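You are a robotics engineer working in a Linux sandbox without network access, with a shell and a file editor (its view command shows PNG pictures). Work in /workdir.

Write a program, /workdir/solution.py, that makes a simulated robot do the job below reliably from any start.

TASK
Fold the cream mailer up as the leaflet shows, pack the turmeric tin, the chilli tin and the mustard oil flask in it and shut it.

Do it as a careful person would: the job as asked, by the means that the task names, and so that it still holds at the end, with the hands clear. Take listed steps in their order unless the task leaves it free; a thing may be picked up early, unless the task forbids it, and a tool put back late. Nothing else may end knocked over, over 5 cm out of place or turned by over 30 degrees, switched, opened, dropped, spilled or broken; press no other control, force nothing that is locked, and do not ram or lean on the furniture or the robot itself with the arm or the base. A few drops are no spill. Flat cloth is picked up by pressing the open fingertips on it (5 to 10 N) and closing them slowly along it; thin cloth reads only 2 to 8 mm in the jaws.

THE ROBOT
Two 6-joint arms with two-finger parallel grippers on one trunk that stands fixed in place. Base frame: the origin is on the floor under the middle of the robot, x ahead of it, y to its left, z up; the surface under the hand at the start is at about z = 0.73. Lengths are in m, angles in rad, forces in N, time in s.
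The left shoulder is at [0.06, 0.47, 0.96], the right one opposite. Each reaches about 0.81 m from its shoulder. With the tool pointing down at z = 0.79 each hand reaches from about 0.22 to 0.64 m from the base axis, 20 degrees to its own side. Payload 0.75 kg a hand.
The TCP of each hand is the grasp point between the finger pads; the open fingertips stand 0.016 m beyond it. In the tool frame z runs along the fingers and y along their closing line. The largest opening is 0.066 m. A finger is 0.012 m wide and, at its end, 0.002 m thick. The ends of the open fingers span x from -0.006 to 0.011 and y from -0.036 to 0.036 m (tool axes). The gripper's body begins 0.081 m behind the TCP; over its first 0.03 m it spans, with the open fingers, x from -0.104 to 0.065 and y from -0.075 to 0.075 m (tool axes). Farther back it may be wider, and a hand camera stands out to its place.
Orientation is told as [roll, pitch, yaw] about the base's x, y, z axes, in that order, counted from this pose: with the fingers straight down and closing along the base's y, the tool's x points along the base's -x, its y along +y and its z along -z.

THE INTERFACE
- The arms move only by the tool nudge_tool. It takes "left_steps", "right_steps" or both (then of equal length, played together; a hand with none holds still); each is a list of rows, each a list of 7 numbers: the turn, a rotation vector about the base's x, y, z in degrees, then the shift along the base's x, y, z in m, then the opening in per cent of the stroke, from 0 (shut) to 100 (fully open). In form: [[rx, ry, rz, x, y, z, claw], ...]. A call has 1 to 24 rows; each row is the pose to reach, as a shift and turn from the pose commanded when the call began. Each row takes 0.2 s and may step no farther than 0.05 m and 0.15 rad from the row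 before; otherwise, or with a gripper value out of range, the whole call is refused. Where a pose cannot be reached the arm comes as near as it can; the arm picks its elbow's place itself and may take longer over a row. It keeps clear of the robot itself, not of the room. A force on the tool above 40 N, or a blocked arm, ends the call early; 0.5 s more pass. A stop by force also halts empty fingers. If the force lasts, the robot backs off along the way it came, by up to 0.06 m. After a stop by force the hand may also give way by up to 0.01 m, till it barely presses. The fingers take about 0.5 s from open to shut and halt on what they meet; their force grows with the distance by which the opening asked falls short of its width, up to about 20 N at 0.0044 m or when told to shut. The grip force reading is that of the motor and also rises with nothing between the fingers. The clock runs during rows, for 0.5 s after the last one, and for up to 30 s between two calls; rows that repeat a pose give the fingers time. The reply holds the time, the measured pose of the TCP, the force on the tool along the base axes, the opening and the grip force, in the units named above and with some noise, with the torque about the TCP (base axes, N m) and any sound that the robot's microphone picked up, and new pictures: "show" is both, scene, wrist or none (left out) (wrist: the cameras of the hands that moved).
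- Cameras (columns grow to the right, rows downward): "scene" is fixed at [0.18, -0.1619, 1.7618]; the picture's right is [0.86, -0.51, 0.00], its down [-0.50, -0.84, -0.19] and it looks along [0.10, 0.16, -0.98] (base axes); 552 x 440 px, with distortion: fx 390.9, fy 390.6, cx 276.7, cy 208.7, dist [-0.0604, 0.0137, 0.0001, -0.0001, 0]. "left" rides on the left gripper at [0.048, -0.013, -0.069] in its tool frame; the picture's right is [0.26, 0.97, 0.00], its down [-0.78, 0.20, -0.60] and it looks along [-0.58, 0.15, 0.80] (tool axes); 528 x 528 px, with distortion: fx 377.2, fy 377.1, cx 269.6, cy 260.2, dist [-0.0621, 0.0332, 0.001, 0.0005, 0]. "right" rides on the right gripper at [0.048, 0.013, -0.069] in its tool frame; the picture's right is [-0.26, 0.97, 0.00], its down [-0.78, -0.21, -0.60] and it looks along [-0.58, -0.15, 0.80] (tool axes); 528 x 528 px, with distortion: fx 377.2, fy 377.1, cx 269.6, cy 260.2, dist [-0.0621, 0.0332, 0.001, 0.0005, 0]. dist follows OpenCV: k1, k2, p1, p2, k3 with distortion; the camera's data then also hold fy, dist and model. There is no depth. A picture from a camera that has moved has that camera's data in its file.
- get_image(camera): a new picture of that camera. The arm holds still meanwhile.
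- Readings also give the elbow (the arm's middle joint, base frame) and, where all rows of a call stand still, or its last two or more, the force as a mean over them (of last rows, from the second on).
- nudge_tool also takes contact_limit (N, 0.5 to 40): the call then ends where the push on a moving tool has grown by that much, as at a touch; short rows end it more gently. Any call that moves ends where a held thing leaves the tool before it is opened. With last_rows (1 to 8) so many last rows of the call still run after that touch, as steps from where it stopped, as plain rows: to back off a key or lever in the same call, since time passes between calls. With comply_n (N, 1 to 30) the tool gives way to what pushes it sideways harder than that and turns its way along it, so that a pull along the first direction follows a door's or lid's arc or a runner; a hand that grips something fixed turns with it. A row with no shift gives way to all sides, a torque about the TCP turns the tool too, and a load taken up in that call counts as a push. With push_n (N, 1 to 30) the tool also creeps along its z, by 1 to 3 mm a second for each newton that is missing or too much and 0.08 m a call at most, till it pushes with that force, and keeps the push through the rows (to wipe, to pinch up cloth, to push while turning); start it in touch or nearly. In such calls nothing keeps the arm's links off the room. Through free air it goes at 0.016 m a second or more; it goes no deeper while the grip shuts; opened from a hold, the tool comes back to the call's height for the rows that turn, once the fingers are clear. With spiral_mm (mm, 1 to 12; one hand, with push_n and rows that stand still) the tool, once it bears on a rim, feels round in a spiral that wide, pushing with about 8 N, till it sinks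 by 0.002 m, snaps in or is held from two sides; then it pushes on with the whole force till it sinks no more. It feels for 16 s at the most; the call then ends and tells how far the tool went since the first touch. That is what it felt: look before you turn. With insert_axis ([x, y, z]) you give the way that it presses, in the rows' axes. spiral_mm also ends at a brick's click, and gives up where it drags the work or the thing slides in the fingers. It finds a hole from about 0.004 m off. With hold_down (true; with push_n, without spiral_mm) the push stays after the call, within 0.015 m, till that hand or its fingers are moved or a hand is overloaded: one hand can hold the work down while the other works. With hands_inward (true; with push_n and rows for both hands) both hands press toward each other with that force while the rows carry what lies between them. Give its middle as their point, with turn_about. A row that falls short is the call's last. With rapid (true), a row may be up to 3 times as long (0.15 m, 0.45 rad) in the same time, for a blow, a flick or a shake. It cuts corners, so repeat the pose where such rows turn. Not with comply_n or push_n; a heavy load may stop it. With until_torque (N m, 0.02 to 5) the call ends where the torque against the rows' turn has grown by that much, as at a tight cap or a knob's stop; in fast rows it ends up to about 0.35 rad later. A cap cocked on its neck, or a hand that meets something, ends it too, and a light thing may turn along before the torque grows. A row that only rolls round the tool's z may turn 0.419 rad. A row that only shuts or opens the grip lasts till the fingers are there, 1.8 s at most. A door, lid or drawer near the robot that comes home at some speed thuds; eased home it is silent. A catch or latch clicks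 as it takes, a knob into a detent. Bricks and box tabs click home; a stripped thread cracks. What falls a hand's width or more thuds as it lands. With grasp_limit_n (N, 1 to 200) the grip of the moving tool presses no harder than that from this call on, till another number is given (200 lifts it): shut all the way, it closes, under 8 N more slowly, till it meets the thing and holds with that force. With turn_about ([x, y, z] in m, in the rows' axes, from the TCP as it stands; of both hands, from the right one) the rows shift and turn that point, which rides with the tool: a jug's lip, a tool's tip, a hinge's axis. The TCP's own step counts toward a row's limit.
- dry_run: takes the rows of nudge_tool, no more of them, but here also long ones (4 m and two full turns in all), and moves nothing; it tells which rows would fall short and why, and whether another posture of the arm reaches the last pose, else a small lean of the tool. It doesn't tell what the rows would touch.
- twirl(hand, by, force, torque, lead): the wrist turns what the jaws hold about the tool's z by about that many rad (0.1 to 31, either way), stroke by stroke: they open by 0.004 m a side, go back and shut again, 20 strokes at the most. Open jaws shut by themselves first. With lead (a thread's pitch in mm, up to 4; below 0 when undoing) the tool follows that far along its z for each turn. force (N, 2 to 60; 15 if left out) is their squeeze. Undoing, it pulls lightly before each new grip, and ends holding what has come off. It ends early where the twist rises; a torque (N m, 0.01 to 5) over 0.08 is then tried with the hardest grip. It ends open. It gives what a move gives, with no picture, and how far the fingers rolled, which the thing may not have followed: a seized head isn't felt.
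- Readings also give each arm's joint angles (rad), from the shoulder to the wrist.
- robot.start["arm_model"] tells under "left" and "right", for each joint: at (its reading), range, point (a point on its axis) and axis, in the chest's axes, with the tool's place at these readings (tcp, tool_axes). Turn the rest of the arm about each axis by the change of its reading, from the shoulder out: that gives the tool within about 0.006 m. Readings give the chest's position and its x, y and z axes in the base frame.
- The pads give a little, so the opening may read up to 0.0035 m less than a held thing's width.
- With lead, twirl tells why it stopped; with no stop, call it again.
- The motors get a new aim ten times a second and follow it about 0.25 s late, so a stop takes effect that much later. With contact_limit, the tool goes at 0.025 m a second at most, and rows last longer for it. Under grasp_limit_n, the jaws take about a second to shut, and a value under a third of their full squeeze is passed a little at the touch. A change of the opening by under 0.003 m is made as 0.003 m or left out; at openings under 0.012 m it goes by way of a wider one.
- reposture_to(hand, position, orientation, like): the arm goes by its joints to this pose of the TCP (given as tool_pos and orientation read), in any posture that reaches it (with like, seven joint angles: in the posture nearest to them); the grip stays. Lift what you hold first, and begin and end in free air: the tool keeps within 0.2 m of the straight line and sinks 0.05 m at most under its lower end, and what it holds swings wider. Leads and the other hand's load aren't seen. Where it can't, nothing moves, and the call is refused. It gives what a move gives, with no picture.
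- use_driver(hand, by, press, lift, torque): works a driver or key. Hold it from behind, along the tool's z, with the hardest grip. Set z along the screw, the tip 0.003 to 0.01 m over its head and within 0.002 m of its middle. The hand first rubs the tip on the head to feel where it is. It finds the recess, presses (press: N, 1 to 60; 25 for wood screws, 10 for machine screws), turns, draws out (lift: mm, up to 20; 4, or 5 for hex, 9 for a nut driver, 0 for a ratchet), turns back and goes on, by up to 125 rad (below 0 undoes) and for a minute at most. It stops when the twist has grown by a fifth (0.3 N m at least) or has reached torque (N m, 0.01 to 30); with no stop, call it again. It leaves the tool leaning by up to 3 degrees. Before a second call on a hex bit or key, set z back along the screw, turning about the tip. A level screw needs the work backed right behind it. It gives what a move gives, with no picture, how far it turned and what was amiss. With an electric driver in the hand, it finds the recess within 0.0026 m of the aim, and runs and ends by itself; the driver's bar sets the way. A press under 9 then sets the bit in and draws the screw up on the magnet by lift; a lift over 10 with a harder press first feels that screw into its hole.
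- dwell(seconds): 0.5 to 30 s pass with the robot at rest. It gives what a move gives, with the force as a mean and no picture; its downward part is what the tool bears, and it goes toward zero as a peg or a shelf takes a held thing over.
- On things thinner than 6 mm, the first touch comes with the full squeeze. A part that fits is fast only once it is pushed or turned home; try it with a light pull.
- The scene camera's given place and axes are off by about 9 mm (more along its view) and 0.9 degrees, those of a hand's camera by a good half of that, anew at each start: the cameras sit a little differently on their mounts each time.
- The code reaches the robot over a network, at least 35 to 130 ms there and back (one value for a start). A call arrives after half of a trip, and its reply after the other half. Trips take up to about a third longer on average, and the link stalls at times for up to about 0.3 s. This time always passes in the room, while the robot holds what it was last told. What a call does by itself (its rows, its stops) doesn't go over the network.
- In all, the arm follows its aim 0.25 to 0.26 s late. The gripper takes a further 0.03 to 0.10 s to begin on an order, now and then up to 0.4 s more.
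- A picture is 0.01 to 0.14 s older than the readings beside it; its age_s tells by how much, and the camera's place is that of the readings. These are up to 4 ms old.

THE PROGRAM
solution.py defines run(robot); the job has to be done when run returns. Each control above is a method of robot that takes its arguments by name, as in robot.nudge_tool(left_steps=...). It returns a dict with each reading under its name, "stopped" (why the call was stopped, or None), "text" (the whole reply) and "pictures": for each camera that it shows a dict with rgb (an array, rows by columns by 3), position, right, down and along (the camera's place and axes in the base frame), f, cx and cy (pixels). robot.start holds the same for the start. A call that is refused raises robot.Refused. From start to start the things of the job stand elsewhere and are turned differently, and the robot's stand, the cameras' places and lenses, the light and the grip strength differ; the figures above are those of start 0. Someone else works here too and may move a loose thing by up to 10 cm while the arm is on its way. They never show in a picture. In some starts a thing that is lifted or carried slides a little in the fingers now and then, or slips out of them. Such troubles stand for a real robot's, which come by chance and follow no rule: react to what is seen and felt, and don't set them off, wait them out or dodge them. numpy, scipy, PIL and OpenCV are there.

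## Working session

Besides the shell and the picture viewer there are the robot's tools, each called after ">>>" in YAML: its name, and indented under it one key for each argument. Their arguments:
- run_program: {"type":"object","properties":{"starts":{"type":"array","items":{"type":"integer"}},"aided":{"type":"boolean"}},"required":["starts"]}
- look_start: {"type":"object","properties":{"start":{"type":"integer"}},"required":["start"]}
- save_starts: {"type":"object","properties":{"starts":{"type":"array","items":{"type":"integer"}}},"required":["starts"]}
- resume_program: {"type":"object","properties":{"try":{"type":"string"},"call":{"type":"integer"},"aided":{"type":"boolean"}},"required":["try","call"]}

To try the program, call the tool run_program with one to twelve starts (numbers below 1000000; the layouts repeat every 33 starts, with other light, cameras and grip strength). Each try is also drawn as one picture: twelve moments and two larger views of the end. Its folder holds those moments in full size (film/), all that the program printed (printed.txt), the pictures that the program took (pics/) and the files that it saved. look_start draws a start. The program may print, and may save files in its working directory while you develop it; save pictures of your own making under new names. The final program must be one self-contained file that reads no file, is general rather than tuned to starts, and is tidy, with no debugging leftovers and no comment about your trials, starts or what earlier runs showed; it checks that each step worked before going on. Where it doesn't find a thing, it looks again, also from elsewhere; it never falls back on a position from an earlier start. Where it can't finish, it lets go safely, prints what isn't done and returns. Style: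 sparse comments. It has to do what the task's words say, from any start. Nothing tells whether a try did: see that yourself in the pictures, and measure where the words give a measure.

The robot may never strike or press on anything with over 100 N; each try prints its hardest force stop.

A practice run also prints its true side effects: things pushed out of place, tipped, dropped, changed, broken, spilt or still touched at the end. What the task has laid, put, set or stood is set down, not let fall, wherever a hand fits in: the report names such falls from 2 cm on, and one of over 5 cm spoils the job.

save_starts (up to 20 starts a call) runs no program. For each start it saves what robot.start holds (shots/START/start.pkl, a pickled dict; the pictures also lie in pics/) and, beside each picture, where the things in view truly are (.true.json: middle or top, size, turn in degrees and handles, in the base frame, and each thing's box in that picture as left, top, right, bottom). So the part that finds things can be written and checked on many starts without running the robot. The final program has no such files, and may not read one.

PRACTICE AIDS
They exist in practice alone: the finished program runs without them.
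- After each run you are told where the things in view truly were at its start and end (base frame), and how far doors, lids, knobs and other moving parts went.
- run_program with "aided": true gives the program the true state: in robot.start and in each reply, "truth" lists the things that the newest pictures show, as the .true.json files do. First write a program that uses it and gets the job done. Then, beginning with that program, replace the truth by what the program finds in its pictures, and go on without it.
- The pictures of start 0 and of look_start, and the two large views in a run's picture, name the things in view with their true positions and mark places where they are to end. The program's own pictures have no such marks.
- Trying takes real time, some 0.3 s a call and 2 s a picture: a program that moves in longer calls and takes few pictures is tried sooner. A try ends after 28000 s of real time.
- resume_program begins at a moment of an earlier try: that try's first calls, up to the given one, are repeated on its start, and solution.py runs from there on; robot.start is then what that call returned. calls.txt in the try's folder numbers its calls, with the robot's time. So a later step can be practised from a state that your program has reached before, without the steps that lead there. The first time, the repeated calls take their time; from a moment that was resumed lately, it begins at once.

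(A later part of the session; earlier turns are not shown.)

```bash
cd /workdir; ls -la dev | head -80; wc -l dev/[a-h]_*.py dev/z_dev.py; cat dev/mk.sh dev/tr.sh
```

```text
total 204
drwxr-xr-x 2 agent agent  4096 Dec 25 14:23 .
drwxr-xr-x 8 agent agent  4096 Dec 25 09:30 ..
-rw-r--r-- 1 agent agent 22092 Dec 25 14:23 a_core.py
-rw-r--r-- 1 agent agent  3106 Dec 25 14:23 b_cal.py
-rw-r--r-- 1 agent agent  4101 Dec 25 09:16 base0.py
-rw-r--r-- 1 agent agent  3182 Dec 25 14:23 c_box.py
-rw-r--r-- 1 agent agent 11825 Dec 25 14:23 d_see.py
-rw-r--r-- 1 agent agent  1515 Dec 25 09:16 e2.py
-rw-r--r-- 1 agent agent  1833 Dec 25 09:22 e3.py
-rw-r--r-- 1 agent agent   176 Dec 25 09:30 e4.py
-rw-r--r-- 1 agent agent  1389 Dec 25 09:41 e5.py
-rw-r--r-- 1 agent agent   727 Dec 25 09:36 e6.py
-rw-r--r-- 1 agent agent  1286 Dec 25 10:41 e7.py
-rw-r--r-- 1 agent agent   368 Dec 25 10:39 e8.py
-rw-r--r-- 1 agent agent   183 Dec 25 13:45 e9.py
-rw-r--r-- 1 agent agent  2850 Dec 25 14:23 e_items.py
-rw-r--r-- 1 agent agent 11828 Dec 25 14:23 f_steps.py
-rw-r--r-- 1 agent agent  4486 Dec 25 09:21 fit1.py
-rw-r--r-- 1 agent agent  1907 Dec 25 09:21 fit2.py
-rw-r--r-- 1 agent agent  1617 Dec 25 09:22 fit3.py
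-rw-r--r-- 1 agent agent  2362 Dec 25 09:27 fit4.py
-rw-r--r-- 1 agent agent 11283 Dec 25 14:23 g_lid.py
-rw-r--r-- 1 agent agent  5969 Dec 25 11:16 geo.py
-rw-r--r-- 1 agent agent  6470 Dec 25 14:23 h_main.py
-rw-r--r-- 1 agent agent  1201 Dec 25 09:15 kin0.py
-rw-r--r-- 1 agent agent  3457 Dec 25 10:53 layouts.pkl
-rw-r--r-- 1 agent agent   458 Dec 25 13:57 lib.py
-rw-r--r-- 1 agent agent   104 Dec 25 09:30 mk.sh
-rw-r--r-- 1 agent agent  3140 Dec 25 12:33 mock.py
-rw-r--r-- 1 agent agent   661 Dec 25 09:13 mont.py
-rw-r--r-- 1 agent agent  1181 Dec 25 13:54 sets.py
-rw-r--r-- 1 agent agent   834 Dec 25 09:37 stiff.py
-rw-r--r-- 1 agent agent   148 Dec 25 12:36 tr.sh
-rw-r--r-- 1 agent agent  1297 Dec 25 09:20 vis0.py
-rw-r--r-- 1 agent agent  4584 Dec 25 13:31 z_dev.py
  510 dev/a_core.py
   69 dev/b_cal.py
   67 dev/c_box.py
  250 dev/d_see.py
   56 dev/e_items.py
  225 dev/f_steps.py
  194 dev/g_lid.py
  146 dev/h_main.py
   74 dev/z_dev.py
 1591 total
cd /workdir; cat dev/[a-h]_*.py dev/z_dev.py dev/$1.py > solution.py; python3 -m py_compile solution.py
sed "s/'//g; s/, 0.743//; s/: /:/g; s/, /,/g" /workdir/runs/$1_*/printed.txt | sed -E 's/,?[LR]LW:[01]\.[0-9]//g; s/,L:[01]\.[0-9]//' | cut -c1-260
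```

```bash
cd /workdir; cat dev/a_core.py dev/b_cal.py
```

```text
"""Fold a roll-end mailer, pack two tins and a flask in it and shut it.

Lengths are in mm and angles in degrees, except for joint angles and at the robot's interface.
"""
import itertools
import re
from collections import Counter, namedtuple

import cv2
import numpy as np
from scipy.optimize import least_squares
from scipy.spatial.transform import Rotation

D = np.pi / 180
HANDS = ('left', 'right')
SIDE = {'left': 1, 'right': -1}
OTHER = {'left': 'right', 'right': 'left'}
DOWN = np.diag([-1., 1., -1.])
STROKE = 66.
FINGER = np.array([(-1.5, 0, 15.5), (8.5, 0, 15.5), (-1.5, 1.8, 15.5), (8.5, 1.8, 15.5),
                   (-24, 2, -42), (30, 2, -42), (-24, 23, -42), (30, 23, -42)])
BOARD_Z = 742.
CARD = 1.5


class Trouble(Exception):
    pass


# ---------------------------------------------------------------- geometry

def vec(*v):
    return np.array(v, float)


def unit(v):
    return v / (np.linalg.norm(v, axis=-1, keepdims=True) + 1e-12)


def sin(a):
    return np.sin(a * D)


def cos(a):
    return np.cos(a * D)


def rx(a):
    c, s = cos(a), sin(a)
    return np.array([[1, 0, 0], [0, c, -s], [0, s, c]])


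def ry(a):
    c, s = cos(a), sin(a)
    return np.array([[c, 0, s], [0, 1, 0], [-s, 0, c]])


def rz(a):
    c, s = cos(a), sin(a)
    return np.array([[c, -s, 0], [s, c, 0], [0, 0, 1]])


def turn(v):
    return cv2.Rodrigues(np.asarray(v, float) * D)[0]


def turn_of(R):
    return Rotation.from_matrix(R).as_rotvec() / D


def shifted(pose, x):
    return pose[0] + x[:3], turn(x[3:6]) @ pose[1]


def lean(azimuth, tilt, spin=0):
    """Fingers down, spun about the vertical, then leaning so that they point toward the azimuth."""
    return rz(azimuth) @ ry(-tilt) @ rz(spin - azimuth) @ DOWN


# ---------------------------------------------------------------- arms

UPPER, FORE, WRIST = vec(59.5, 0, 300), 300., 199.8
Q_LOW = vec(-3.05, -1.81, 0.04, -3.05, -1.83, -3.05)
Q_HIGH = vec(3.05, 1.22, 3.10, 3.05, 2.19, 3.05)
STIFFNESS = vec(150, 250, 230, 40, 130, 10)
ARM_SPREAD = np.r_[[1.5] * 6, [6.] * 3, [.5] * 3, 4, 4, 1.5, .4, .4]


def shoulder(hand):
    return vec(60, 470 * SIDE[hand], 960)


def forward(hand, q):
    s, a = -SIDE[hand], q / D
    A = rz(s * a[0]) @ ry(a[1])
    B = A @ ry(a[2])
    R = B @ rz(s * a[3]) @ ry(a[4]) @ rz(s * a[5])
    return shoulder(hand) + A @ UPPER + B[:, 2] * FORE + R[:, 2] * WRIST, R


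def inverse(hand, p, R):
    s = -SIDE[hand]
    w = p - R[:, 2] * WRIST - shoulder(hand)
    upper, crank = np.linalg.norm(UPPER), np.arctan2(UPPER[0], UPPER[2])
    c = (w @ w - upper ** 2 - FORE ** 2) / (2 * upper * FORE)
    if abs(c) > 1:
        return None
    bend, waist = np.arccos(c), np.arctan2(w[1], w[0])
    lift = np.arctan2(np.hypot(w[0], w[1]), w[2]) - np.arctan2(FORE * np.sin(bend), upper + FORE * c) - crank
    M = (rz(waist / D) @ ry((lift + bend + crank) / D)).T @ R
    return vec(s * waist, lift, bend + crank, s * np.arctan2(M[1, 2], M[0, 2]),
               np.arccos(np.clip(M[2, 2], -1, 1)), s * np.arctan2(M[2, 1], -M[2, 0]))


def sag_and_play(q):
    """How far each joint rests off its command under gravity, and the half width of its friction band."""
    lift, fore = q[1], q[1] + q[2]
    hand = np.sin(fore) * np.cos(q[4]) + np.cos(fore) * np.sin(q[4]) * np.cos(q[3])
    elbow = 3.43 * np.sin(fore) + .79 * hand
    torque = elbow + 5.97 * np.sin(lift) + .99 * np.cos(lift)
    sag = vec(0, .21 * torque - .05, .25 + .025 * elbow, 0, .12 * hand, 0)
    return sag * D, vec(.17, .41 + .1 * torque, .4, .18, .27, .19) * D


class Arm:
    """One arm with its calibration: joint offsets, camera mount and foot."""

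    def __init__(self, hand, start):
        self.hand = hand
        p, R = self.read_pose(start)
        c, Rc = given_pose(start['pictures'][hand])
        self.mount = R.T @ (c - p), R.T @ Rc
        self.cal = np.zeros(17)
        self.command, self.anchored = None, False
        self.heading = np.zeros(6)
        self.update(start)
        self.goal, self.load = self.q, np.zeros(6)
        self.claw, self.push, self.finger = self.gap, np.zeros(3), 0

    def read_pose(self, reply):
        R = Rotation.from_euler('xyz', reply[self.hand + '_orientation']).as_matrix() @ DOWN
        return 1000 * vec(*reply[self.hand + '_tool_pos']), R

    def update(self, reply):
        q = vec(*reply[self.hand + '_joint angles'])[[0, 1, 3, 4, 5, 6]]
        fine = inverse(self.hand, *self.read_pose(reply))
        self.q = (q + fine) / 2 if fine is not None and np.abs(fine - q).max() < .006 else q
        self.gap = 1000 * reply[self.hand + '_finger_gap']
        self.force = vec(*reply[self.hand + '_force'])

    def halt(self):
        """After a stop the robot commands the pose that keeps the arm where it is; that is known only roughly."""
        self.command = Pose(*forward(self.hand, self.q - .85 * sag_and_play(self.q)[0]), self.gap)
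        self.anchored = False

    def stand(self):
        self.halt()
        self.goal, self.push, self.heading, self.load = self.q, np.zeros(3), np.zeros(6), np.zeros(6)

    def pose(self, q=None, cal=None):
        cal = self.cal if cal is None else cal
        p, R = forward(self.hand, (self.q if q is None else q) + cal[:6] * D)
        foot, o = turn([cal[15], cal[16], 0]), shoulder(self.hand)
        return o + foot @ (p - o) + cal[12:15], foot @ R

    def camera(self, q=None, cal=None):
        p, R = self.pose(q, cal)
        c, Rc = shifted(self.mount, (self.cal if cal is None else cal)[6:12])
        return p + R @ c, R @ Rc

    def solve(self, p, R):
        foot, o = turn([self.cal[15], self.cal[16], 0]), shoulder(self.hand)
        q = inverse(self.hand, o + foot.T @ (p - self.cal[12:15] - o), foot.T @ R)
        if q is None:
            return None
        q = q - self.cal[:6] * D
        return q if (q > Q_LOW + .03).all() and (q < Q_HIGH - .03).all() and q[2] > .36 else None

    def reach(self, pose):
        """The joints for a pose; at the limit of its reach the hand leans a little about the fingertip."""
        tip = tip_point(pose.gap, pose.finger)
        axis = unit(np.cross(pose.R[:, 2], pose.p - shoulder(self.hand)))
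        for angle in np.arange(0, 10.1, .5):
            R = turn(axis * angle) @ pose.R
            q = self.solve(pose.p + (pose.R - R) @ tip, R)
            if q is not None:
                return q
        raise Trouble(f'the {self.hand} hand cannot reach its place')

    def give(self, q, point, force):
        """The joints' deflection under a force that the hand exerts at a point."""
        p, R = self.pose(q)
        local = R.T @ (point - p)
        moved = [self.pose(q + dq) for dq in np.eye(6) * 1e-4]
        return np.array([(m[0] + m[1] @ local - point) @ force for m in moved]) * 10 / STIFFNESS

    def drive(self, q, load=np.zeros(6)):
        """The joint command that brings the soft joints to q: their friction opposes motion and a growing load."""
        sag, play = sag_and_play(q)
        sign = np.sign(load)
        growth = np.maximum(np.abs(load) - np.maximum(sign * self.load, 0), 0)
        self.heading = np.clip(self.heading + (q - self.goal + sign * growth) / (.12 * D), -1, 1)
        self.goal, self.load = q, load
        return q + load - sag + .9 * play * self.heading

    def order(self, q, pose):
        """The pose to command so that the hand comes to the given one, with the push that it asks for."""
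        load = self.give(q, pose.p + pose.R @ tip_point(pose.gap, pose.finger), pose.push) if pose.push.any() else np.zeros(6)
        self.claw, self.push, self.finger = pose.gap, pose.push, pose.finger
        return Pose(*forward(self.hand, self.drive(q, load)), pose.gap)


# ---------------------------------------------------------------- cameras

def given_pose(pic):
    u, _, vt = np.linalg.svd(np.array([pic['right'], pic['down'], pic['along']], float).T)
    return 1000 * vec(*pic['position']), u @ vt


class View:
    """A picture, its colours balanced on the blue board, with the camera's pose and the hand's that carries it."""

    def __init__(self, pic, pose, q=None, hand=None):
        self.rgb = np.ascontiguousarray(pic['rgb'])
        self.soft = cv2.GaussianBlur(self.rgb.astype(np.float32), (0, 0), .7)
        board = self.soft[is_blue(self.soft)]
        if len(board) > 5000:
            self.soft *= vec(85, 102, 121) / np.percentile(board, 65, axis=0)
        self.K = np.array([[pic['f'], 0, pic['cx']], [0, pic.get('fy', pic['f']), pic['cy']], [0, 0, 1.]])
        self.dist = vec(*pic.get('dist', [0] * 5))
        self.size = vec(*self.rgb.shape[1::-1])
        self.pose, self.q, self.hand = pose, q, hand

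    def project(self, P, pose=None):
        c, R = self.pose if pose is None else pose
        X = (P - c) @ R
        z = np.maximum(X[..., 2], .1)
        x, y = X[..., 0] / z, X[..., 1] / z
        k1, k2, p1, p2, k3 = self.dist
        r2 = np.minimum(x * x + y * y, 2.)
        g = 1 + r2 * (k1 + r2 * (k2 + r2 * k3))
        u = x * g + 2 * p1 * np.clip(x * y, -2, 2) + p2 * (r2 + 2 * np.minimum(x * x, 2))
        v = y * g + 2 * p2 * np.clip(x * y, -2, 2) + p1 * (r2 + 2 * np.minimum(y * y, 2))
        return np.stack([u, v], -1) * self.K[[0, 1], [0, 1]] + self.K[:2, 2]

    def on_plane(self, uv, z):
        n = cv2.undistortPoints(np.array(uv, float).reshape(-1, 1, 2), self.K, self.dist).reshape(-1, 2)
        rays = np.c_[n, np.ones(len(n))] @ self.pose[1].T
        return self.pose[0] + rays * ((z - self.pose[0][2]) / rays[:, 2])[:, None]

    def sample(self, uv, image=None):
        uv = np.clip(uv, -1e4, 1e4).astype(np.float32)
        return cv2.remap(self.soft if image is None else image, uv[..., 0], uv[..., 1], cv2.INTER_LINEAR)

    def inside(self, uv, margin=6):
        return ((uv > margin) & (uv < self.size - 1 - margin)).all(-1)

    def covered(self):
        """Where the robot hides the view: the fingers of the camera's own hand, or else whatever is dark."""
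        if self.hand is None:
            dark = ((self.soft.max(-1) < 75) & ~is_blue(self.soft)).astype(np.uint8)
            return cv2.dilate(cv2.morphologyEx(dark, cv2.MORPH_OPEN, np.ones((4, 4))), np.ones((7, 7))) > 0
        mask = np.zeros(self.soft.shape[:2], np.uint8)
        for finger in (1, -1):
            outline = np.linspace(FINGER[:4], FINGER[4:], 12).reshape(-1, 3) + [0, self.hand.gap / 2, 0]
            uv = self.project(self.hand.p + outline * [1, finger, 1] @ self.hand.R.T)
            cv2.fillConvexPoly(mask, cv2.convexHull(np.clip(uv, -2e3, 2e3).astype(np.int32)), 1)
        return cv2.dilate(mask, np.ones((17, 17))) > 0

    def board(self):
        """The part of the picture that the board spans."""
        blue = cv2.morphologyEx((is_blue(self.soft) & (self.soft[..., 2] > 70)).astype(np.uint8), cv2.MORPH_OPEN, np.ones((5, 5)))
        count, parts, stats, _ = cv2.connectedComponentsWithStats(blue)
        mask = np.zeros(blue.shape, np.uint8)
        large = np.isin(parts, 1 + np.flatnonzero(stats[1:, 4] > 300)).astype(np.uint8)
        if large.any():
            cv2.fillConvexPoly(mask, cv2.boxPoints(cv2.minAreaRect(cv2.findNonZero(large))).astype(np.int32), 1)
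        return mask > 0

    def from_above(self, xs, ys, z):
        X, Y = np.meshgrid(xs, ys, indexing='ij')
        return self.sample(self.project(np.stack([X, Y, np.full(X.shape, z)], -1)))


def is_blue(c):
    return (c[..., 2] > 1.15 * c[..., 0]) & (c[..., 2] > 32)


def is_cream(c):
    return (c[..., 0] > .97 * c[..., 2]) & (c[..., 0] > 90) & (c[..., 2] > .6 * c[..., 0])


# ---------------------------------------------------------------- the flat blank

HALF_BLANK = np.array([
    (-103.1, 10.5), (-103.1, 89), (-101.6, 89.2), (-100.2, 110.4), (-85.7, 135.5), (-57.1, 135.5), (-53.6, 132),
    (-53.1, 91), (-52, 91), (-52, 145), (-49, 145.2), (-46, 198.4), (46, 198.4), (49, 145.2), (52, 145), (52, 91),
    (53.1, 91), (53.6, 132), (57.1, 135.5), (85.7, 135.5), (100.2, 110.4), (101.6, 89.2), (103, 89), (105.2, 82.1),
    (107.6, 93.9), (116.3, 105.2), (129, 115.9), (147.4, 126.8), (183.3, 126.8), (198.5, 83.8), (202.9, 84),
    (202.9, 78.7), (231.9, 78.8), (239.5, 75.6), (246.5, 69.8), (249.4, 60.3), (249.4, 0)])
BLANK = np.r_[HALF_BLANK, HALF_BLANK[::-1] * [1, -1]]


def blank_edges():
    points, normals = [], []
    for i in (0, 2, 3, 4, 9, 10, 11, 12, 13, 18, 19, 20, 24, 25, 26, 27, 28, 31, 32, 33, 34, 35):
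        if i in (9, 13):
            continue
        a, b = HALF_BLANK[i], HALF_BLANK[i + 1]
        length, t = np.linalg.norm(b - a), unit(b - a)
        for d in np.arange(3, length - 2, 4.):
            for s in (1, -1):
                points.append([*((a + t * d) * [1, s]), 0])
                normals.append([-t[1], t[0] * s, 0])
    return np.array(points), np.array(normals)


def match_blank(view, centre, reach, yaws):
    """Coarse place (x, y, yaw) of the flat blank in the view, with the share of it that was seen."""
    step = 3.
    xs = centre[0] + np.arange(-140 - reach, 290 + reach, step)
    ys = centre[1] + np.arange(-240 - reach, 240 + reach, step)
    top = view.from_above(xs, ys, BOARD_Z + CARD)
    seen = is_cream(top).astype(np.float32) - is_blue(top)
    best = (-1, None)
    for yaw in yaws:
        shape = np.zeros((int(430 / step), int(480 / step)), np.uint8)
        corners = (BLANK @ rz(yaw)[:2, :2].T + [140, 240]) / step
        cv2.fillPoly(shape, [np.round(corners[:, ::-1] * 16).astype(np.int32)], 1, shift=4)
        ring = cv2.dilate(shape, np.ones((9, 9), np.uint8)) - shape
        rim = shape - cv2.erode(shape, np.ones((9, 9), np.uint8))
        pattern = rim.astype(np.float32) - ring
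        _, score, _, (j, i) = cv2.minMaxLoc(cv2.matchTemplate(seen, pattern, cv2.TM_CCORR) / np.abs(pattern).sum())
        if score > best[0]:
            best = score, vec(xs[i] + 140, ys[j] + 240, yaw)
    return best


def edge_profiles(view, pose, P, along, out, reach):
    uv = view.project(P, pose)
    t = unit(view.project(P + along, pose) - uv)
    n = np.c_[t[:, 1], -t[:, 0]]
    n *= np.where(((view.project(P + out, pose) - uv) * n).sum(1) < 0, -1, 1)[:, None]
    d = np.arange(-reach - 5, reach + 5.01, .5)
    return uv, n, d, view.sample(uv[:, None] + n[:, None] * d[None, :, None])


def peak(d, slope, score):
    i, k = np.arange(len(score)), np.clip(score.argmax(1), 1, len(d) - 2)
    a, b, c = slope[i, k - 1], slope[i, k], slope[i, k + 1]
    return d[k] + .5 * np.clip((a - c) / (2 * (a - 2 * b + c) - 1e-9), -1, 1), score[i, k]


def fit_camera(view, place):
    """The camera's pose from the outline of the blank that lies at place, and the pose's information matrix."""
    P, N = blank_edges()
    P, N = P @ rz(place[2]).T + [place[0], place[1], BOARD_Z + CARD], N @ rz(place[2]).T
    pose = view.pose
    for reach in (20, 14, 8, 4, 3, 2):
        uv, n, d, colour = edge_profiles(view, pose, P, np.cross([0, 0, 1], N), N, reach)
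        slope = -np.gradient(colour[..., 0], axis=1) * 2
        wanted = np.zeros(slope.shape, bool)
        wanted[:, 10:-10] = is_blue(colour)[:, 20:] & is_cream(colour)[:, 4:-16]
        offset, strength = peak(d, slope, slope * wanted)
        ok = (strength > 8) & view.inside(uv)
        if ok.sum() < 40:
            return None
        found = (uv + n * offset[:, None])[ok]
        for _ in range(3):
            e, *others = [((view.project(P[ok], shifted(pose, x)) - found) * n[ok]).sum(1)
                          for x in np.r_[np.zeros((1, 6)), np.eye(6) * .01]]
            J = (np.array(others) - e).T / .01
            w = 1 / (1 + (e / max(.4, reach / 5)) ** 2)
            H = J.T @ (J * w[:, None]) + np.diag([.1] * 3 + [.3] * 3) * (reach ** 2 / 4 if reach > 4 else .01)
            pose = shifted(pose, -np.linalg.solve(H, J.T @ (w * e)))
    return (pose, H / .4 ** 2) if np.median(np.abs(e)) < .5 else None


def locate_camera(view, place, reach):
    score, seen = match_blank(view, place, reach, place[2] + np.arange(-8, 9, 2))
    if score < .08:
        return None
    R = rz(place[2] - seen[2])
    view.pose = R @ (view.pose[0] - [*seen[:2], 0]) + [*place[:2], 0], R @ view.pose[1]
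    return fit_camera(view, place)


# ---------------------------------------------------------------- motion

def tip_point(gap, finger):
    """Middle of a fingertip's inner edge in the tool frame; finger is +1 or -1, or 0 for between the two."""
    return vec(3.5, finger * gap / 2, 15.5)


Pose = namedtuple('Pose', 'p R gap push finger', defaults=(STROKE, np.zeros(3), 0))


def at(tip, R, gap=0., finger=0, push=(0, 0, 0)):
    return Pose(tip - R @ tip_point(gap, finger), R, gap, vec(*push), finger)


def between(a, b, u):
    p, gap, push, finger = (a[i] + (b[i] - a[i]) * u for i in (0, 2, 3, 4))
    return Pose(p, turn(turn_of(b.R @ a.R.T) * u) @ a.R, gap, push, finger)


class Robot:
    def __init__(self, robot):
        self.robot = robot
        self.arms = {h: Arm(h, robot.start) for h in HANDS}
        self.scene_pose = given_pose(robot.start['pictures']['scene'])
        self.reply = robot.start
        self.heard = ''

    def take(self, reply):
        self.reply = reply
        for arm in self.arms.values():
            arm.update(reply)
        self.heard += ' '.join(line for line in reply['text'].split('\n') if line.startswith('heard'))

    def aimed(self, hand):
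        arm = self.arms[hand]
        return Pose(*arm.pose(arm.goal), arm.claw, arm.push, arm.finger)

    def anchor(self, hand, pose):
        """Move by the joints to an absolute pose, which makes the commanded pose known."""
        arm = self.arms[hand]
        q = arm.reach(pose)
        arm.goal, arm.push = arm.q, np.zeros(3)
        drive = arm.drive(q)
        p, R = forward(hand, drive)
        self.take(self.robot.reposture_to(
            hand=hand, position=(p / 1000).tolist(), orientation=Rotation.from_matrix(R @ DOWN).as_euler('xyz').tolist(),
            like=np.insert(drive, 2, 0).tolist()))
        arm.command, arm.anchored = Pose(p, R, arm.claw), True

    def swing(self, hand, pose):
        """The way to a pose by the joints, which takes the wrist round on the side that is free."""
        arm = self.arms[hand]
        q = arm.reach(pose)
        n = int(np.ceil(np.abs(q - arm.goal).max() / .5 + .01))
        start = self.aimed(hand)
        return [between(start, pose, u)._replace(R=arm.pose(arm.goal + (q - arm.goal) * u)[1])
                for u in np.arange(1, n + 1) / n]

    def move(self, speed=100., settle=0, holding=False, **paths):
        """Take the hands through their lists of (position, axes, gap), which are played together."""
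        paths = {h: [self.aimed(h)] + (p if isinstance(p, list) else [p]) for h, p in paths.items()}
        count = max(len(p) for p in paths.values())
        rows = {h: [] for h in paths}
        for i in range(1, count):
            legs = {h: (p[min(i - 1, len(p) - 1)], p[min(i, len(p) - 1)]) for h, p in paths.items()}
            size = max(max(np.linalg.norm(b[0] - a[0]), 4 * np.linalg.norm(turn_of(b[1] @ a[1].T)), abs(b[2] - a[2]) / 2)
                       for a, b in legs.values())
            load = max(np.linalg.norm(b.push) - np.linalg.norm(a.push) for a, b in legs.values())
            n = max(1, int(np.ceil(max(size / (.2 * speed), load / 5) - .05)))
            for h, (a, b) in legs.items():
                rows[h] += [between(a, b, (k + 1) / n) for k in range(n)]
        joints = {h: [self.arms[h].reach(r) for r in rows[h]] for h in rows}
        orders = [{h: self.arms[h].order(joints[h][i], rows[h][i]) for h in rows} for i in range(len(next(iter(rows.values()))))]
        self.play(orders + orders[-1:] * settle, holding)

    def short_steps(self, orders):
        steps = [{h: self.arms[h].command for h in orders[0]}]
        for now in orders:
            last = steps[-1]
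            n = 1 + int(max(max(np.linalg.norm(now[h].p - last[h].p) / 49, np.linalg.norm(turn_of(now[h].R @ last[h].R.T)) / 8.5)
                            for h in now))
            steps += [{h: between(last[h], now[h], (k + 1) / n) for h in now} for k in range(n)]
        return steps[1:]

    def play(self, orders, holding):
        """Run the orders. Card that folds away between the jaws counts as a slip, which matters only while holding."""
        slips = 0
        while orders:
            orders = self.short_steps(orders)
            batch, steps = orders[:24], {}
            for h in batch[0]:
                first, self.arms[h].command = self.arms[h].command, batch[-1][h]
                steps[h + '_steps'] = [[*turn_of(o[h].R @ first.R.T).tolist(), *((o[h].p - first.p) / 1000).tolist(),
                                        float(np.clip(100 * o[h].gap / STROKE, 0, 100))] for o in batch]
            self.take(self.robot.nudge_tool(**steps))
            why = self.reply['stopped'] or next((line for line in self.reply['text'].split('\n') if re.search(r'\brow \d', line)), '')
            if not why:
                orders = orders[24:]
            elif 'left the tool' in why and not holding and slips < 6:
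                slips += 1
                row = re.search(r'row (\d+)', why)
                still = {h: arm.command for h, arm in self.arms.items()}
                orders = [{**still, **o} for o in orders[min(int(row[1]), len(batch)) - 1 if row else 0:]]
                for arm in self.arms.values():
                    arm.halt()
            else:
                for arm in self.arms.values():
                    arm.stand()
                raise Trouble(f'a move ended early: {why}')

    def wait(self, seconds):
        self.take(self.robot.dwell(seconds=seconds))

    def look(self, camera):
        pic = self.robot.get_image(camera=camera)['pictures'][camera]
        if camera == 'scene':
            return View(pic, self.scene_pose)
        arm = self.arms[camera]
        c, Rc = given_pose(pic)
        R = Rc @ arm.mount[1].T
        q = inverse(camera, c - R @ arm.mount[0], R)
        q = q if q is not None and np.abs(q - arm.q).max() < .03 else arm.q
        return View(pic, arm.camera(q), q, Pose(*arm.pose(q), arm.gap))


# ---------------------------------------------------------------- calibration

def parked(hand):
    return Pose(vec(300, 360 * SIDE[hand], 970), DOWN)


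def looking_at(arm, target, R, distance):
    c, Rc = arm.mount
    return Pose(target - R @ (c + unit(Rc[:, 2] + [.08, -.06 * SIDE[arm.hand], .06]) * distance), R)


def fit_arms(bot, shots, place):
    """Fit both arms' calibrations, and the frame that they share, to camera poses seen from the blank."""
    floor = np.diag([.2 ** 2] * 3 + [.04 ** 2] * 3)
    weights = [np.linalg.cholesky(np.linalg.inv(np.linalg.inv(H) + floor)).T for _, _, _, H in shots]
    origin = vec(place[0], place[1], 0)

    def moved(pose, x):
        return rz(x[2]) @ (pose[0] - origin) + origin + [x[0], x[1], 0], rz(x[2]) @ pose[1]

    def errors(x):
        cal = {'left': x[:17], 'right': x[17:34]}
        e = [x / np.r_[ARM_SPREAD, ARM_SPREAD, 20, 20, 1.5]]
        for (hand, q, pose, _), w in zip(shots, weights):
            (c, R), (c0, R0) = bot.arms[hand].camera(q, cal[hand]), moved(pose, x[34:])
            e.append(w @ np.r_[c - c0, cv2.Rodrigues(R @ R0.T)[0][:, 0] / D])
        return np.concatenate(e)

    fit = least_squares(errors, np.r_[bot.arms['left'].cal, bot.arms['right'].cal, 0, 0, 0], method='lm',
                        diff_step=None, x_scale=1., max_nfev=400)
    x = fit.x
    bot.arms['left'].cal, bot.arms['right'].cal = x[:17], x[17:34]
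    shots[:] = [(hand, q, moved(pose, x[34:]), H) for hand, q, pose, H in shots]
    bot.scene_pose = moved(bot.scene_pose, x[34:])
    return place + x[34:], np.linalg.norm(fit.fun[37:].reshape(-1, 6), axis=1)


def calibrate(bot):
    for h in HANDS:
        bot.anchor(h, parked(h))
    view = bot.look('scene')
    score, place = match_blank(view, vec(350, -50), 210, np.arange(-30, 31, 2))
    seen = fit_camera(view, place) if score > .3 else None
    if seen is None:
        raise Trouble('the flat mailer was not found')
    bot.scene_pose = seen[0]
    shots = []
    for h in HANDS:
        arm, s = bot.arms[h], SIDE[h]
        for x, y, azimuth, tilt, spin, distance in (
                (20, 90, -90, 30, 0, 260), (20, 70, -90, 5, -90, 250), (20, 110, -50, 5, -45, 210),
                (10, 110, 0, -20, 0, 240), (90, 100, 0, 5, 0, 220), (30, 70, -50, 25, 85, 270), (0, 100, -60, 15, 45, 210)):
            target = vec(place[0] + x, place[1] + y * s, BOARD_Z)
            options = [looking_at(arm, target + [-.5 * k, s * k, 0], lean(azimuth * s, tilt + k / 5, spin * s), distance)
                       for k in (0, 15, 30, 45, 60, 75)]
            options = [o for o in options if arm.solve(o[0] + [8, -8 * s, 0], o[1]) is not None]
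            if not options:
                continue
            bot.move(speed=140, settle=2, **{h: options[0]})
            view = bot.look(h)
            seen = locate_camera(view, place, 45)
            if seen is not None:
                shots.append((h, view.q, *seen))
        bot.move(speed=140, **{h: parked(h)})
    place, misfit = fit_arms(bot, shots, place)
    print('calibration', place, misfit.round(1))
    return place
```

```bash
cd /workdir; cat dev/c_box.py dev/d_see.py dev/e_items.py
```

```text
# ---------------------------------------------------------------- the mailer

Panel = namedtuple('Panel', 'parent pivot axis outline')


def panels():
    """The blank's panels as they lie flat, with x toward the lid. The base can rock up about its back crease."""
    def both(half):
        return half + [(x, -y) for x, y in half[::-1]]

    found = {
        'base': Panel('board', (51, 0), (0, 1, 0), both([(-51, 91), (51, 91)])),
        'front': Panel('base', (-51, 0), (0, 1, 0), both([(-103.1, 88), (-51, 88)])),
        'back': Panel('base', (51, 0), (0, -1, 0), both([(51, 88), (103, 88)])),
        'lid': Panel('back', (103, 0), (0, -1, 0), both([(103, 82.5), (203, 82.5)])),
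        'tuck': Panel('lid', (203, 0), (0, -1, 0),
                      both([(203, 78.7), (231.9, 78.8), (239.5, 75.6), (246.5, 69.8), (249.4, 60.3)]))}
    ear = [(53.1, 88), (53.6, 132), (57.1, 135.5), (85.7, 135.5), (100.2, 110.4), (101.6, 88)]
    wing = [(105.2, 82.5), (107.6, 93.9), (116.3, 105.2), (129, 115.9), (147.4, 126.8), (183.3, 126.8), (198.9, 82.5)]
    for hand, s in SIDE.items():
        for name, parent, pivot, outline in (
                ('front ear', 'front', 88, [(-x, y) for x, y in ear]),
                ('back ear', 'back', 88, ear),
                ('wing', 'lid', 82.5, wing),
                ('outer', 'base', 91, [(-52, 91), (-52, 143), (52, 143), (52, 91)]),
                ('top', f'{hand} outer', 143, [(-50, 143), (-50, 148), (50, 148), (50, 143)]),
                ('inner', f'{hand} top', 148, [(-49, 148), (-46, 198.4), (46, 198.4), (49, 148)])):
            found[f'{hand} {name}'] = Panel(parent, (0, pivot * s), (s, 0, 0), [(x, y * s) for x, y in outline])
    return found


PANELS = panels()


class Box:
    """Where the mailer lies (x, y, yaw) and how far each of its creases is folded."""

    def __init__(self, place):
        self.place = vec(*place)
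        self.folds = dict.fromkeys(PANELS, 0.)
        self.locked = set()

    def frames(self):
        found = {'board': (vec(*self.place[:2], BOARD_Z), rz(self.place[2]))}
        for name, fold in self.folds.items():
            parent, pivot, axis, _ = PANELS[name]
            (p, R), o, T = found[parent], vec(*pivot, 1), rx(fold * axis[0]) if axis[0] else ry(fold * axis[1])
            found[name] = p + R @ (o - T @ o), R @ T
        return {name: found[name] for name in PANELS}

    def point(self, x, y, z):
        return rz(self.place[2]) @ vec(x, y, z) + [*self.place[:2], BOARD_Z]

    def local(self, hand, p):
        return (p - self.point(0, 0, 0)) @ rz(self.place[2]) * [1, SIDE[hand], 1]

    def pose(self, hand, tip, slant, gap=0., finger=0, push=(0, 0, 0)):
        """A hand's pose in the mailer's frame, told as for the left hand; the right hand's is its mirror image.

        slant is how far the fingers point off the vertical toward x and toward y, and their spin.
        """
        s, R = SIDE[hand], rz(self.place[2])
        mirror = vec(1, s, 1)
        axes = lean(np.arctan2(slant[1] * s, slant[0]) / D, np.hypot(slant[0], slant[1]), slant[2] * s)
        return at(self.point(*(mirror * tip)), R @ axes, gap, finger * s, R @ (mirror * push))


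# ---------------------------------------------------------------- seeing the mailer

HINGES = list(PANELS)[1:]
WAYS = 12


def panel_edges():
    """Points along the panels' edges, with their panel, direction and outward way, and each panel's bounding lines."""
    def on_hinge(name, point):
        _, pivot, axis, _ = PANELS[name]
        return abs((point - pivot) @ np.abs(axis[1::-1])) < 2.2

    rows, bounds = [], np.zeros((len(PANELS), 10, 3))
    for k, (name, panel) in enumerate(PANELS.items()):
        corners = vec(*panel.outline)
        for i, (a, b) in enumerate(zip(corners, np.roll(corners, -1, 0))):
            length, t = np.linalg.norm(b - a), unit(b - a)
            out = vec(t[1], -t[0]) * np.sign(vec(t[1], -t[0]) @ (a - corners.mean(0)))
            bounds[k, i] = *out, -out @ a
            if not any(p.parent == name and on_hinge(n, a) and on_hinge(n, b) for n, p in PANELS.items()):
                crease = k > 0 and on_hinge(name, a) and on_hinge(name, b)
                count = max(1, round(length / 5))
                rows += [(k, crease, *(a + t * length * (j + .5) / count), 1, *t, 0, *out, 0) for j in range(count)]
    rows = np.array(rows)
    return rows[:, 0].astype(int), rows[:, 1] > 0, rows[:, 2:].reshape(-1, 3, 3), bounds


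EDGE_PANEL, EDGE_IS_CREASE, EDGE_AXES, BOUNDS = panel_edges()


class Shape:
    """The mailer's panels and edges in the base frame."""

    def __init__(self, box):
        self.p, self.R = map(np.array, zip(*box.frames().values()))
        self.points, self.along, self.out = np.einsum('nij,nkj->kni', self.R[EDGE_PANEL], EDGE_AXES)
        self.points += self.p[EDGE_PANEL]
        folds = np.abs(vec(*box.folds.values()))
        shown = vec(*[not (name in box.locked and 'ear' in name) for name in PANELS])
        self.weight = np.where(EDGE_IS_CREASE, .6 * np.clip(folds / 40 - .25, 0, 1)[EDGE_PANEL], 1) * shown[EDGE_PANEL]

    def outlines(self):
        return [p + np.c_[panel.outline, np.ones(len(panel.outline))] @ R.T for p, R, panel in zip(self.p, self.R, PANELS.values())]

    def hidden(self, eye, points):
        local = (np.r_[[eye], points] - self.p[:, None]) @ self.R
        ray, local = local[:, :1] - local[:, 1:], local[:, 1:]
        share = (1 - local[..., 2]) / (ray[..., 2] + 1e-9)
        hit = local + ray * share[..., None]
        hit[..., 2] = 1
        within = (BOUNDS @ hit.transpose(0, 2, 1)).max(1) < .5
        return (within & (share < 1) & (share * np.linalg.norm(eye - points, axis=1) > 2.5)).any(0)

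    def visible(self, eye):
        """An edge whose cut is turned away from the eye shows the rim of its near face."""
        normal, to_eye = self.R[EDGE_PANEL, :, 2], eye - self.points
        away = ((self.out * to_eye).sum(1) < 0) | EDGE_IS_CREASE
        return self.points + normal * (CARD / 2 * away * np.sign((normal * to_eye).sum(1)))[:, None]


class Sight:
    """What a view shows: where there is card (+1) and board (-1), and how strong an edge runs in each direction."""

    def __init__(self, view):
        self.view, self.pose, self.covered = view, view.pose, view.covered()
        red, blue = view.soft[..., 0], view.soft[..., 2]
        card = (red > .97 * blue) & (blue > .52 * red) & (red > 45)
        self.card = (card.astype(np.float32) - is_blue(view.soft)) * ~self.covered
        self.worth = 1 if view.hand else 3
        if not view.hand:
            self.card *= view.board()
        logs = np.log(view.rgb[..., ::2].astype(np.float32) + 15)
        v, u = np.mgrid[-7:8, -7:8]
        self.edges = []
        for angle in np.arange(WAYS) * 180 / WAYS:
            along, across = u * cos(angle) + v * sin(angle), v * cos(angle) - u * sin(angle)
            kernel = across * np.exp(-along ** 2 / 18 - across ** 2 / 1.3)
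            slope = (cv2.filter2D(logs, -1, kernel / (kernel * across).sum()) ** 2).mean(-1)
            self.edges.append(cv2.GaussianBlur(slope / (slope + .05 ** 2), (0, 0), 1.))
        self.edges = np.concatenate(self.edges)

    def strength(self, uv, way):
        return self.view.sample(uv + np.stack([0 * way, way * self.view.size[1]], -1)[:, None], self.edges)

    def trace(self, shape):
        """The edge points that the view should show: their numbers, pixels, steps in pixels and directions."""
        view = self.view
        points = shape.visible(view.pose[0])
        uv = view.project(points)
        k = np.flatnonzero(view.inside(uv) & (shape.weight > 0))
        k = k[~self.covered[uv[k, 1].astype(int), uv[k, 0].astype(int)]]
        k = k[~shape.hidden(view.pose[0], shape.points[k])]
        step = (view.project(points[k] + shape.along[k]) - uv[k]) * 5
        return k, uv[k], step, np.round(np.arctan2(step[:, 1], step[:, 0]) / np.pi * WAYS).astype(int) % WAYS

    def silhouette(self, shape):
        mask = np.zeros(self.card.shape, np.uint8)
        for outline in shape.outlines():
            cv2.fillConvexPoly(mask, np.round(np.clip(self.view.project(outline), -2e3, 2e3) * 16).astype(np.int32), 1, shift=4)
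        return mask

    def score(self, shape, slack):
        k, uv, step, way = self.trace(shape)
        total = cv2.sumElems(self.card * self.silhouette(shape))[0] / 5
        if len(k):
            length, t = np.linalg.norm(step, axis=1), unit(step)
            found = self.strength(uv[:, None] + t[:, None, ::-1] * [1, -1] * vec(-slack, 0, slack)[:, None], way).max(1)
            apart = uv[:, None] - uv
            doubles = ((np.abs((apart * t).sum(-1)) < length / 2 + .01) & (np.abs((apart[..., ::-1] * t * [1, -1]).sum(-1)) < 2 + slack)
                       & (np.abs(t @ t.T) > .95)).sum(0)
            total += ((found - .4) * length * shape.weight[k] / np.maximum(doubles, 1)).sum()
        return total * self.worth


def shift_box(sight, box, reach):
    """Move the mailer to where its outline best covers the card in the scene view."""
    view, start, best = sight.view, box.place, (-np.inf, None)
    card = cv2.copyMakeBorder(sight.card, *[reach] * 4, cv2.BORDER_CONSTANT, value=0)
    middle = view.project(box.point(0, 0, 25))
    for yaw in np.arange(-reach, reach + 1, 3) * .7:
        box.place = start + [0, 0, yaw]
        mask = sight.silhouette(Shape(box))
        x, y, w, h = cv2.boundingRect(mask)
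        scores = cv2.matchTemplate(card[y:y + h + 2 * reach, x:x + w + 2 * reach],
                                   mask[y:y + h, x:x + w].astype(np.float32), cv2.TM_CCORR)
        _, score, _, spot = cv2.minMaxLoc(scores)
        if score > best[0]:
            best = score, vec(*view.on_plane(middle + spot - reach, BOARD_Z + 25)[0, :2], box.place[2])
    box.place = best[1]


def support(sights, box, slack=1.5):
    shape = Shape(box)
    return sum(sight.score(shape, slack) for sight in sights)


def climb(sights, box, names, steps):
    """Change the named hinges, or the place if there are none, for as long as the views bear it out better."""
    x = vec(*[box.folds[name] for name in names]) if names else box.place
    moves = np.eye(len(x)) if names else np.diag([1, 1, .5])
    if names:
        moves = np.r_[moves, moves[:-1] - moves[1:], moves[:-1] - 2 * moves[1:]]

    def score(x):
        if names:
            box.folds.update(zip(names, x))
        else:
            box.place = x
        return support(sights, box)

    best = score(x)
    for step in steps:
        for _ in range(8):
            before = best
            for move in np.r_[moves, -moves] * step:
                if (new := score(x + move)) > best + 2 * step:
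                    best, x = new, x + move
            if best == before:
                break
    return score(x)


def choose(sights, box, options):
    """Take that one of the optional angles which, after a little change, the views bear out best."""
    def score(option):
        box.folds.update(option)
        return support(sights, box, 2.5)

    found = []
    for option in sorted(options, key=score)[-3:]:
        box.folds.update(option)
        found.append((climb(sights, box, [name for name in option if name != 'base'], (4, 2)), dict(box.folds)))
    box.folds = max(found, key=lambda f: f[0])[1]


def refine(sights, box, names, reaches):
    """Fit place and hinges to the nearest edges, while each camera may lie a little off its reading."""
    start = np.r_[box.place, [box.folds[n] for n in names], np.zeros(3 * len(sights))]
    spread = np.r_[10, 10, 4, np.full(len(names), 2.), np.full(3 * len(sights), 1.)]

    def apply(x):
        box.place = x[:3].copy()
        box.folds.update(zip(names, x[3:]))
        for sight, offset in zip(sights, x[3 + len(names):].reshape(-1, 3)):
            sight.view.pose = sight.pose[0] + offset, sight.pose[1]
        return Shape(box)

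    x = start.copy()
    for reach in reaches:
        shape, marks = apply(x), []
        for sight in sights:
            k, uv, step, way = sight.trace(shape)
            if not len(k):
                continue
            n, d = unit(step)[:, ::-1] * [1, -1], np.arange(-reach - 1, reach + 1.1, .5)
            profile = sight.strength(uv[:, None] + n[:, None] * d[:, None], way)
            crest = (profile >= np.roll(profile, 1, 1)) & (profile >= np.roll(profile, -1, 1)) & (np.abs(d) <= reach)
            offset, strength = peak(d, profile, profile * crest * np.exp(-.5 * (d / reach) ** 2))
            weight = np.clip(strength - .25, 0, 1) * shape.weight[k] * np.minimum(np.linalg.norm(step, axis=1), 8) / 8
            marks.append((sight.view, k, n, offset, weight / (1 + (2 * offset / reach) ** 2)))
        if not marks:
            return

        def pixels(shape):
            return np.concatenate([(view.project(shape.points[k]) * n).sum(1) for view, k, n, _, _ in marks])

        now = pixels(shape)
        J = np.array([pixels(apply(x + dx)) - now for dx in np.eye(len(x)) * .01]).T / .01
        offset, weight = (np.concatenate([m[i] for m in marks]) for i in (3, 4))
        x += np.linalg.solve(J.T @ (J * weight[:, None]) + np.diag(spread ** -2.),
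                             J.T @ (weight * offset) - (x - start) / spread ** 2)
    apply(x)


def angles_to_try(name):
    if name.endswith('outer'):
        hand = name.split()[0]
        return [{name: a, f'{hand} top': b / 2, f'{hand} inner': b / 2} for a in range(0, 91, 10) for b in range(0, 181, 20)]
    if name == 'back':
        return ([{'base': 0, 'back': a, 'lid': b} for a in range(0, 111, 5) for b in (0, 15)]
                + [{'base': a, 'back': a, 'lid': 0} for a in range(10, 50, 5)])
    return [{name: a} for a in range(-20, 96 if name == 'lid' else 136, 5)]


def fit_box(views, box, hoped):
    """Bring the model into line with the views, the scene's last, after an attempt to fold hinges to the hoped angles.

    Returns the share of the model's outline that is filled with card.
    """
    sights = [Sight(view) for view in views]
    found, start = [], (box.place, box.folds)
    for change in ({}, hoped) if hoped else ({},):
        box.place, box.folds = start[0], {**start[1], **change}
        shift_box(sights[-1], box, 51)
        found.append((climb(sights, box, [], (4, 2)), box.place, box.folds))
    _, box.place, box.folds = max(found, key=lambda f: f[0])
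    free = [name for name in HINGES if name not in box.locked]
    for _ in range(2):
        for name in hoped:
            if not name.endswith(('top', 'inner')):
                choose(sights, box, angles_to_try(name))
        for chain in (['front'], ['back', 'lid']):
            if box.folds[chain[0]] > 10:
                climb(sights, box, chain, (3, 1.5))
        climb(sights, box, [], (2, 1))
        refine(sights, box, free, (3, 2, 2))
    inside = [sight.card[sight.silhouette(Shape(box)) > 0] for sight in sights]
    return min((card > 0).sum() / ((card != 0).sum() + 20) for card in inside if len(card))


# ---------------------------------------------------------------- seeing the tins and the flask

Item = namedtuple('Item', 'name hand width height slot roll')
TURMERIC = Item('turmeric tin', 'left', 41, 26, 50, 12)
CHILLI = Item('chilli tin', 'left', 41, 26, -50, -12)
FLASK = Item('mustard oil flask', 'right', 34, 21, 0, 0)
ITEMS = TURMERIC, CHILLI, FLASK
Spot = namedtuple('Spot', 'centre yaw quality')


def read_label(top, outline):
    """The item whose white label a patch in the top view is, its middle, the way that its cap points, and how well it fits."""
    hull = cv2.convexHull(outline)
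    area, moments = cv2.contourArea(hull), cv2.moments(hull)
    middle = vec(moments['m10'], moments['m01']) / area
    rim = outline[:, 0] - middle

    def colour(points):
        points = (middle + points).astype(np.float32)
        r, g, b = np.median(cv2.remap(top, points[None, :, 0], points[None, :, 1], cv2.INTER_LINEAR)[0], axis=0)
        return (r - g) / (r + 20), (g - b) / (r + 20), (g - max(r, b)) / (g + 20)

    red, yellow, _ = colour(rim + 2 * unit(rim))
    radius = np.sqrt(area / np.pi)
    bulge = cv2.minEnclosingCircle(hull)[1] - radius
    if bulge < 1.8 and cv2.contourArea(outline) > .8 * area and max(red, yellow) > .15:
        misfit = (bulge + abs(radius - 17.7)) / 2
        return CHILLI if red > 1.3 * yellow else TURMERIC, middle, 0, 1 / (1 + misfit)
    _, sides, angle = cv2.minAreaRect(hull)
    angle += 90 * (sides[1] > sides[0])
    misfit = np.abs(np.sort(sides) - [22, 40.5]).max()
    if misfit < 5 and area > .85 * np.prod(sides) and yellow > .15:
        ways = [vec(cos(a), sin(a)) for a in (angle, angle + 180)]
        green = [colour(way * np.arange(30, 37.)[:, None])[2] for way in ways]
        if max(green) > .06:
            way = ways[np.argmax(green)]
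            return FLASK, middle + 7 * way, np.arctan2(way[0], way[1]) / D, 1 / (1 + misfit / 2)
    return None


def find_items(view, bounds):
    """The items that a view shows within the bounds (x, y), by name."""
    level = BOARD_Z + 24
    xs, ys = (np.arange(*b) for b in bounds)
    top, found = view.from_above(xs, ys, level), {}
    for threshold in (65, 85, 110, 140, 175):
        outlines, tree = cv2.findContours((top.min(-1) > threshold).astype(np.uint8), cv2.RETR_CCOMP, cv2.CHAIN_APPROX_NONE)
        for outline, (_, _, _, parent) in zip(outlines, tree[0] if outlines else []):
            label = read_label(top, outline) if parent < 0 and 600 < cv2.contourArea(outline) < 1350 else None
            if label and (label[0] not in found or label[3] > found[label[0]].quality):
                item, (j, i), yaw, quality = label
                pixel = view.project(vec(xs[0] + i, ys[0] + j, level))
                found[item] = Spot(view.on_plane(pixel, BOARD_Z + item.height)[0, :2], yaw, quality)
    return found
```

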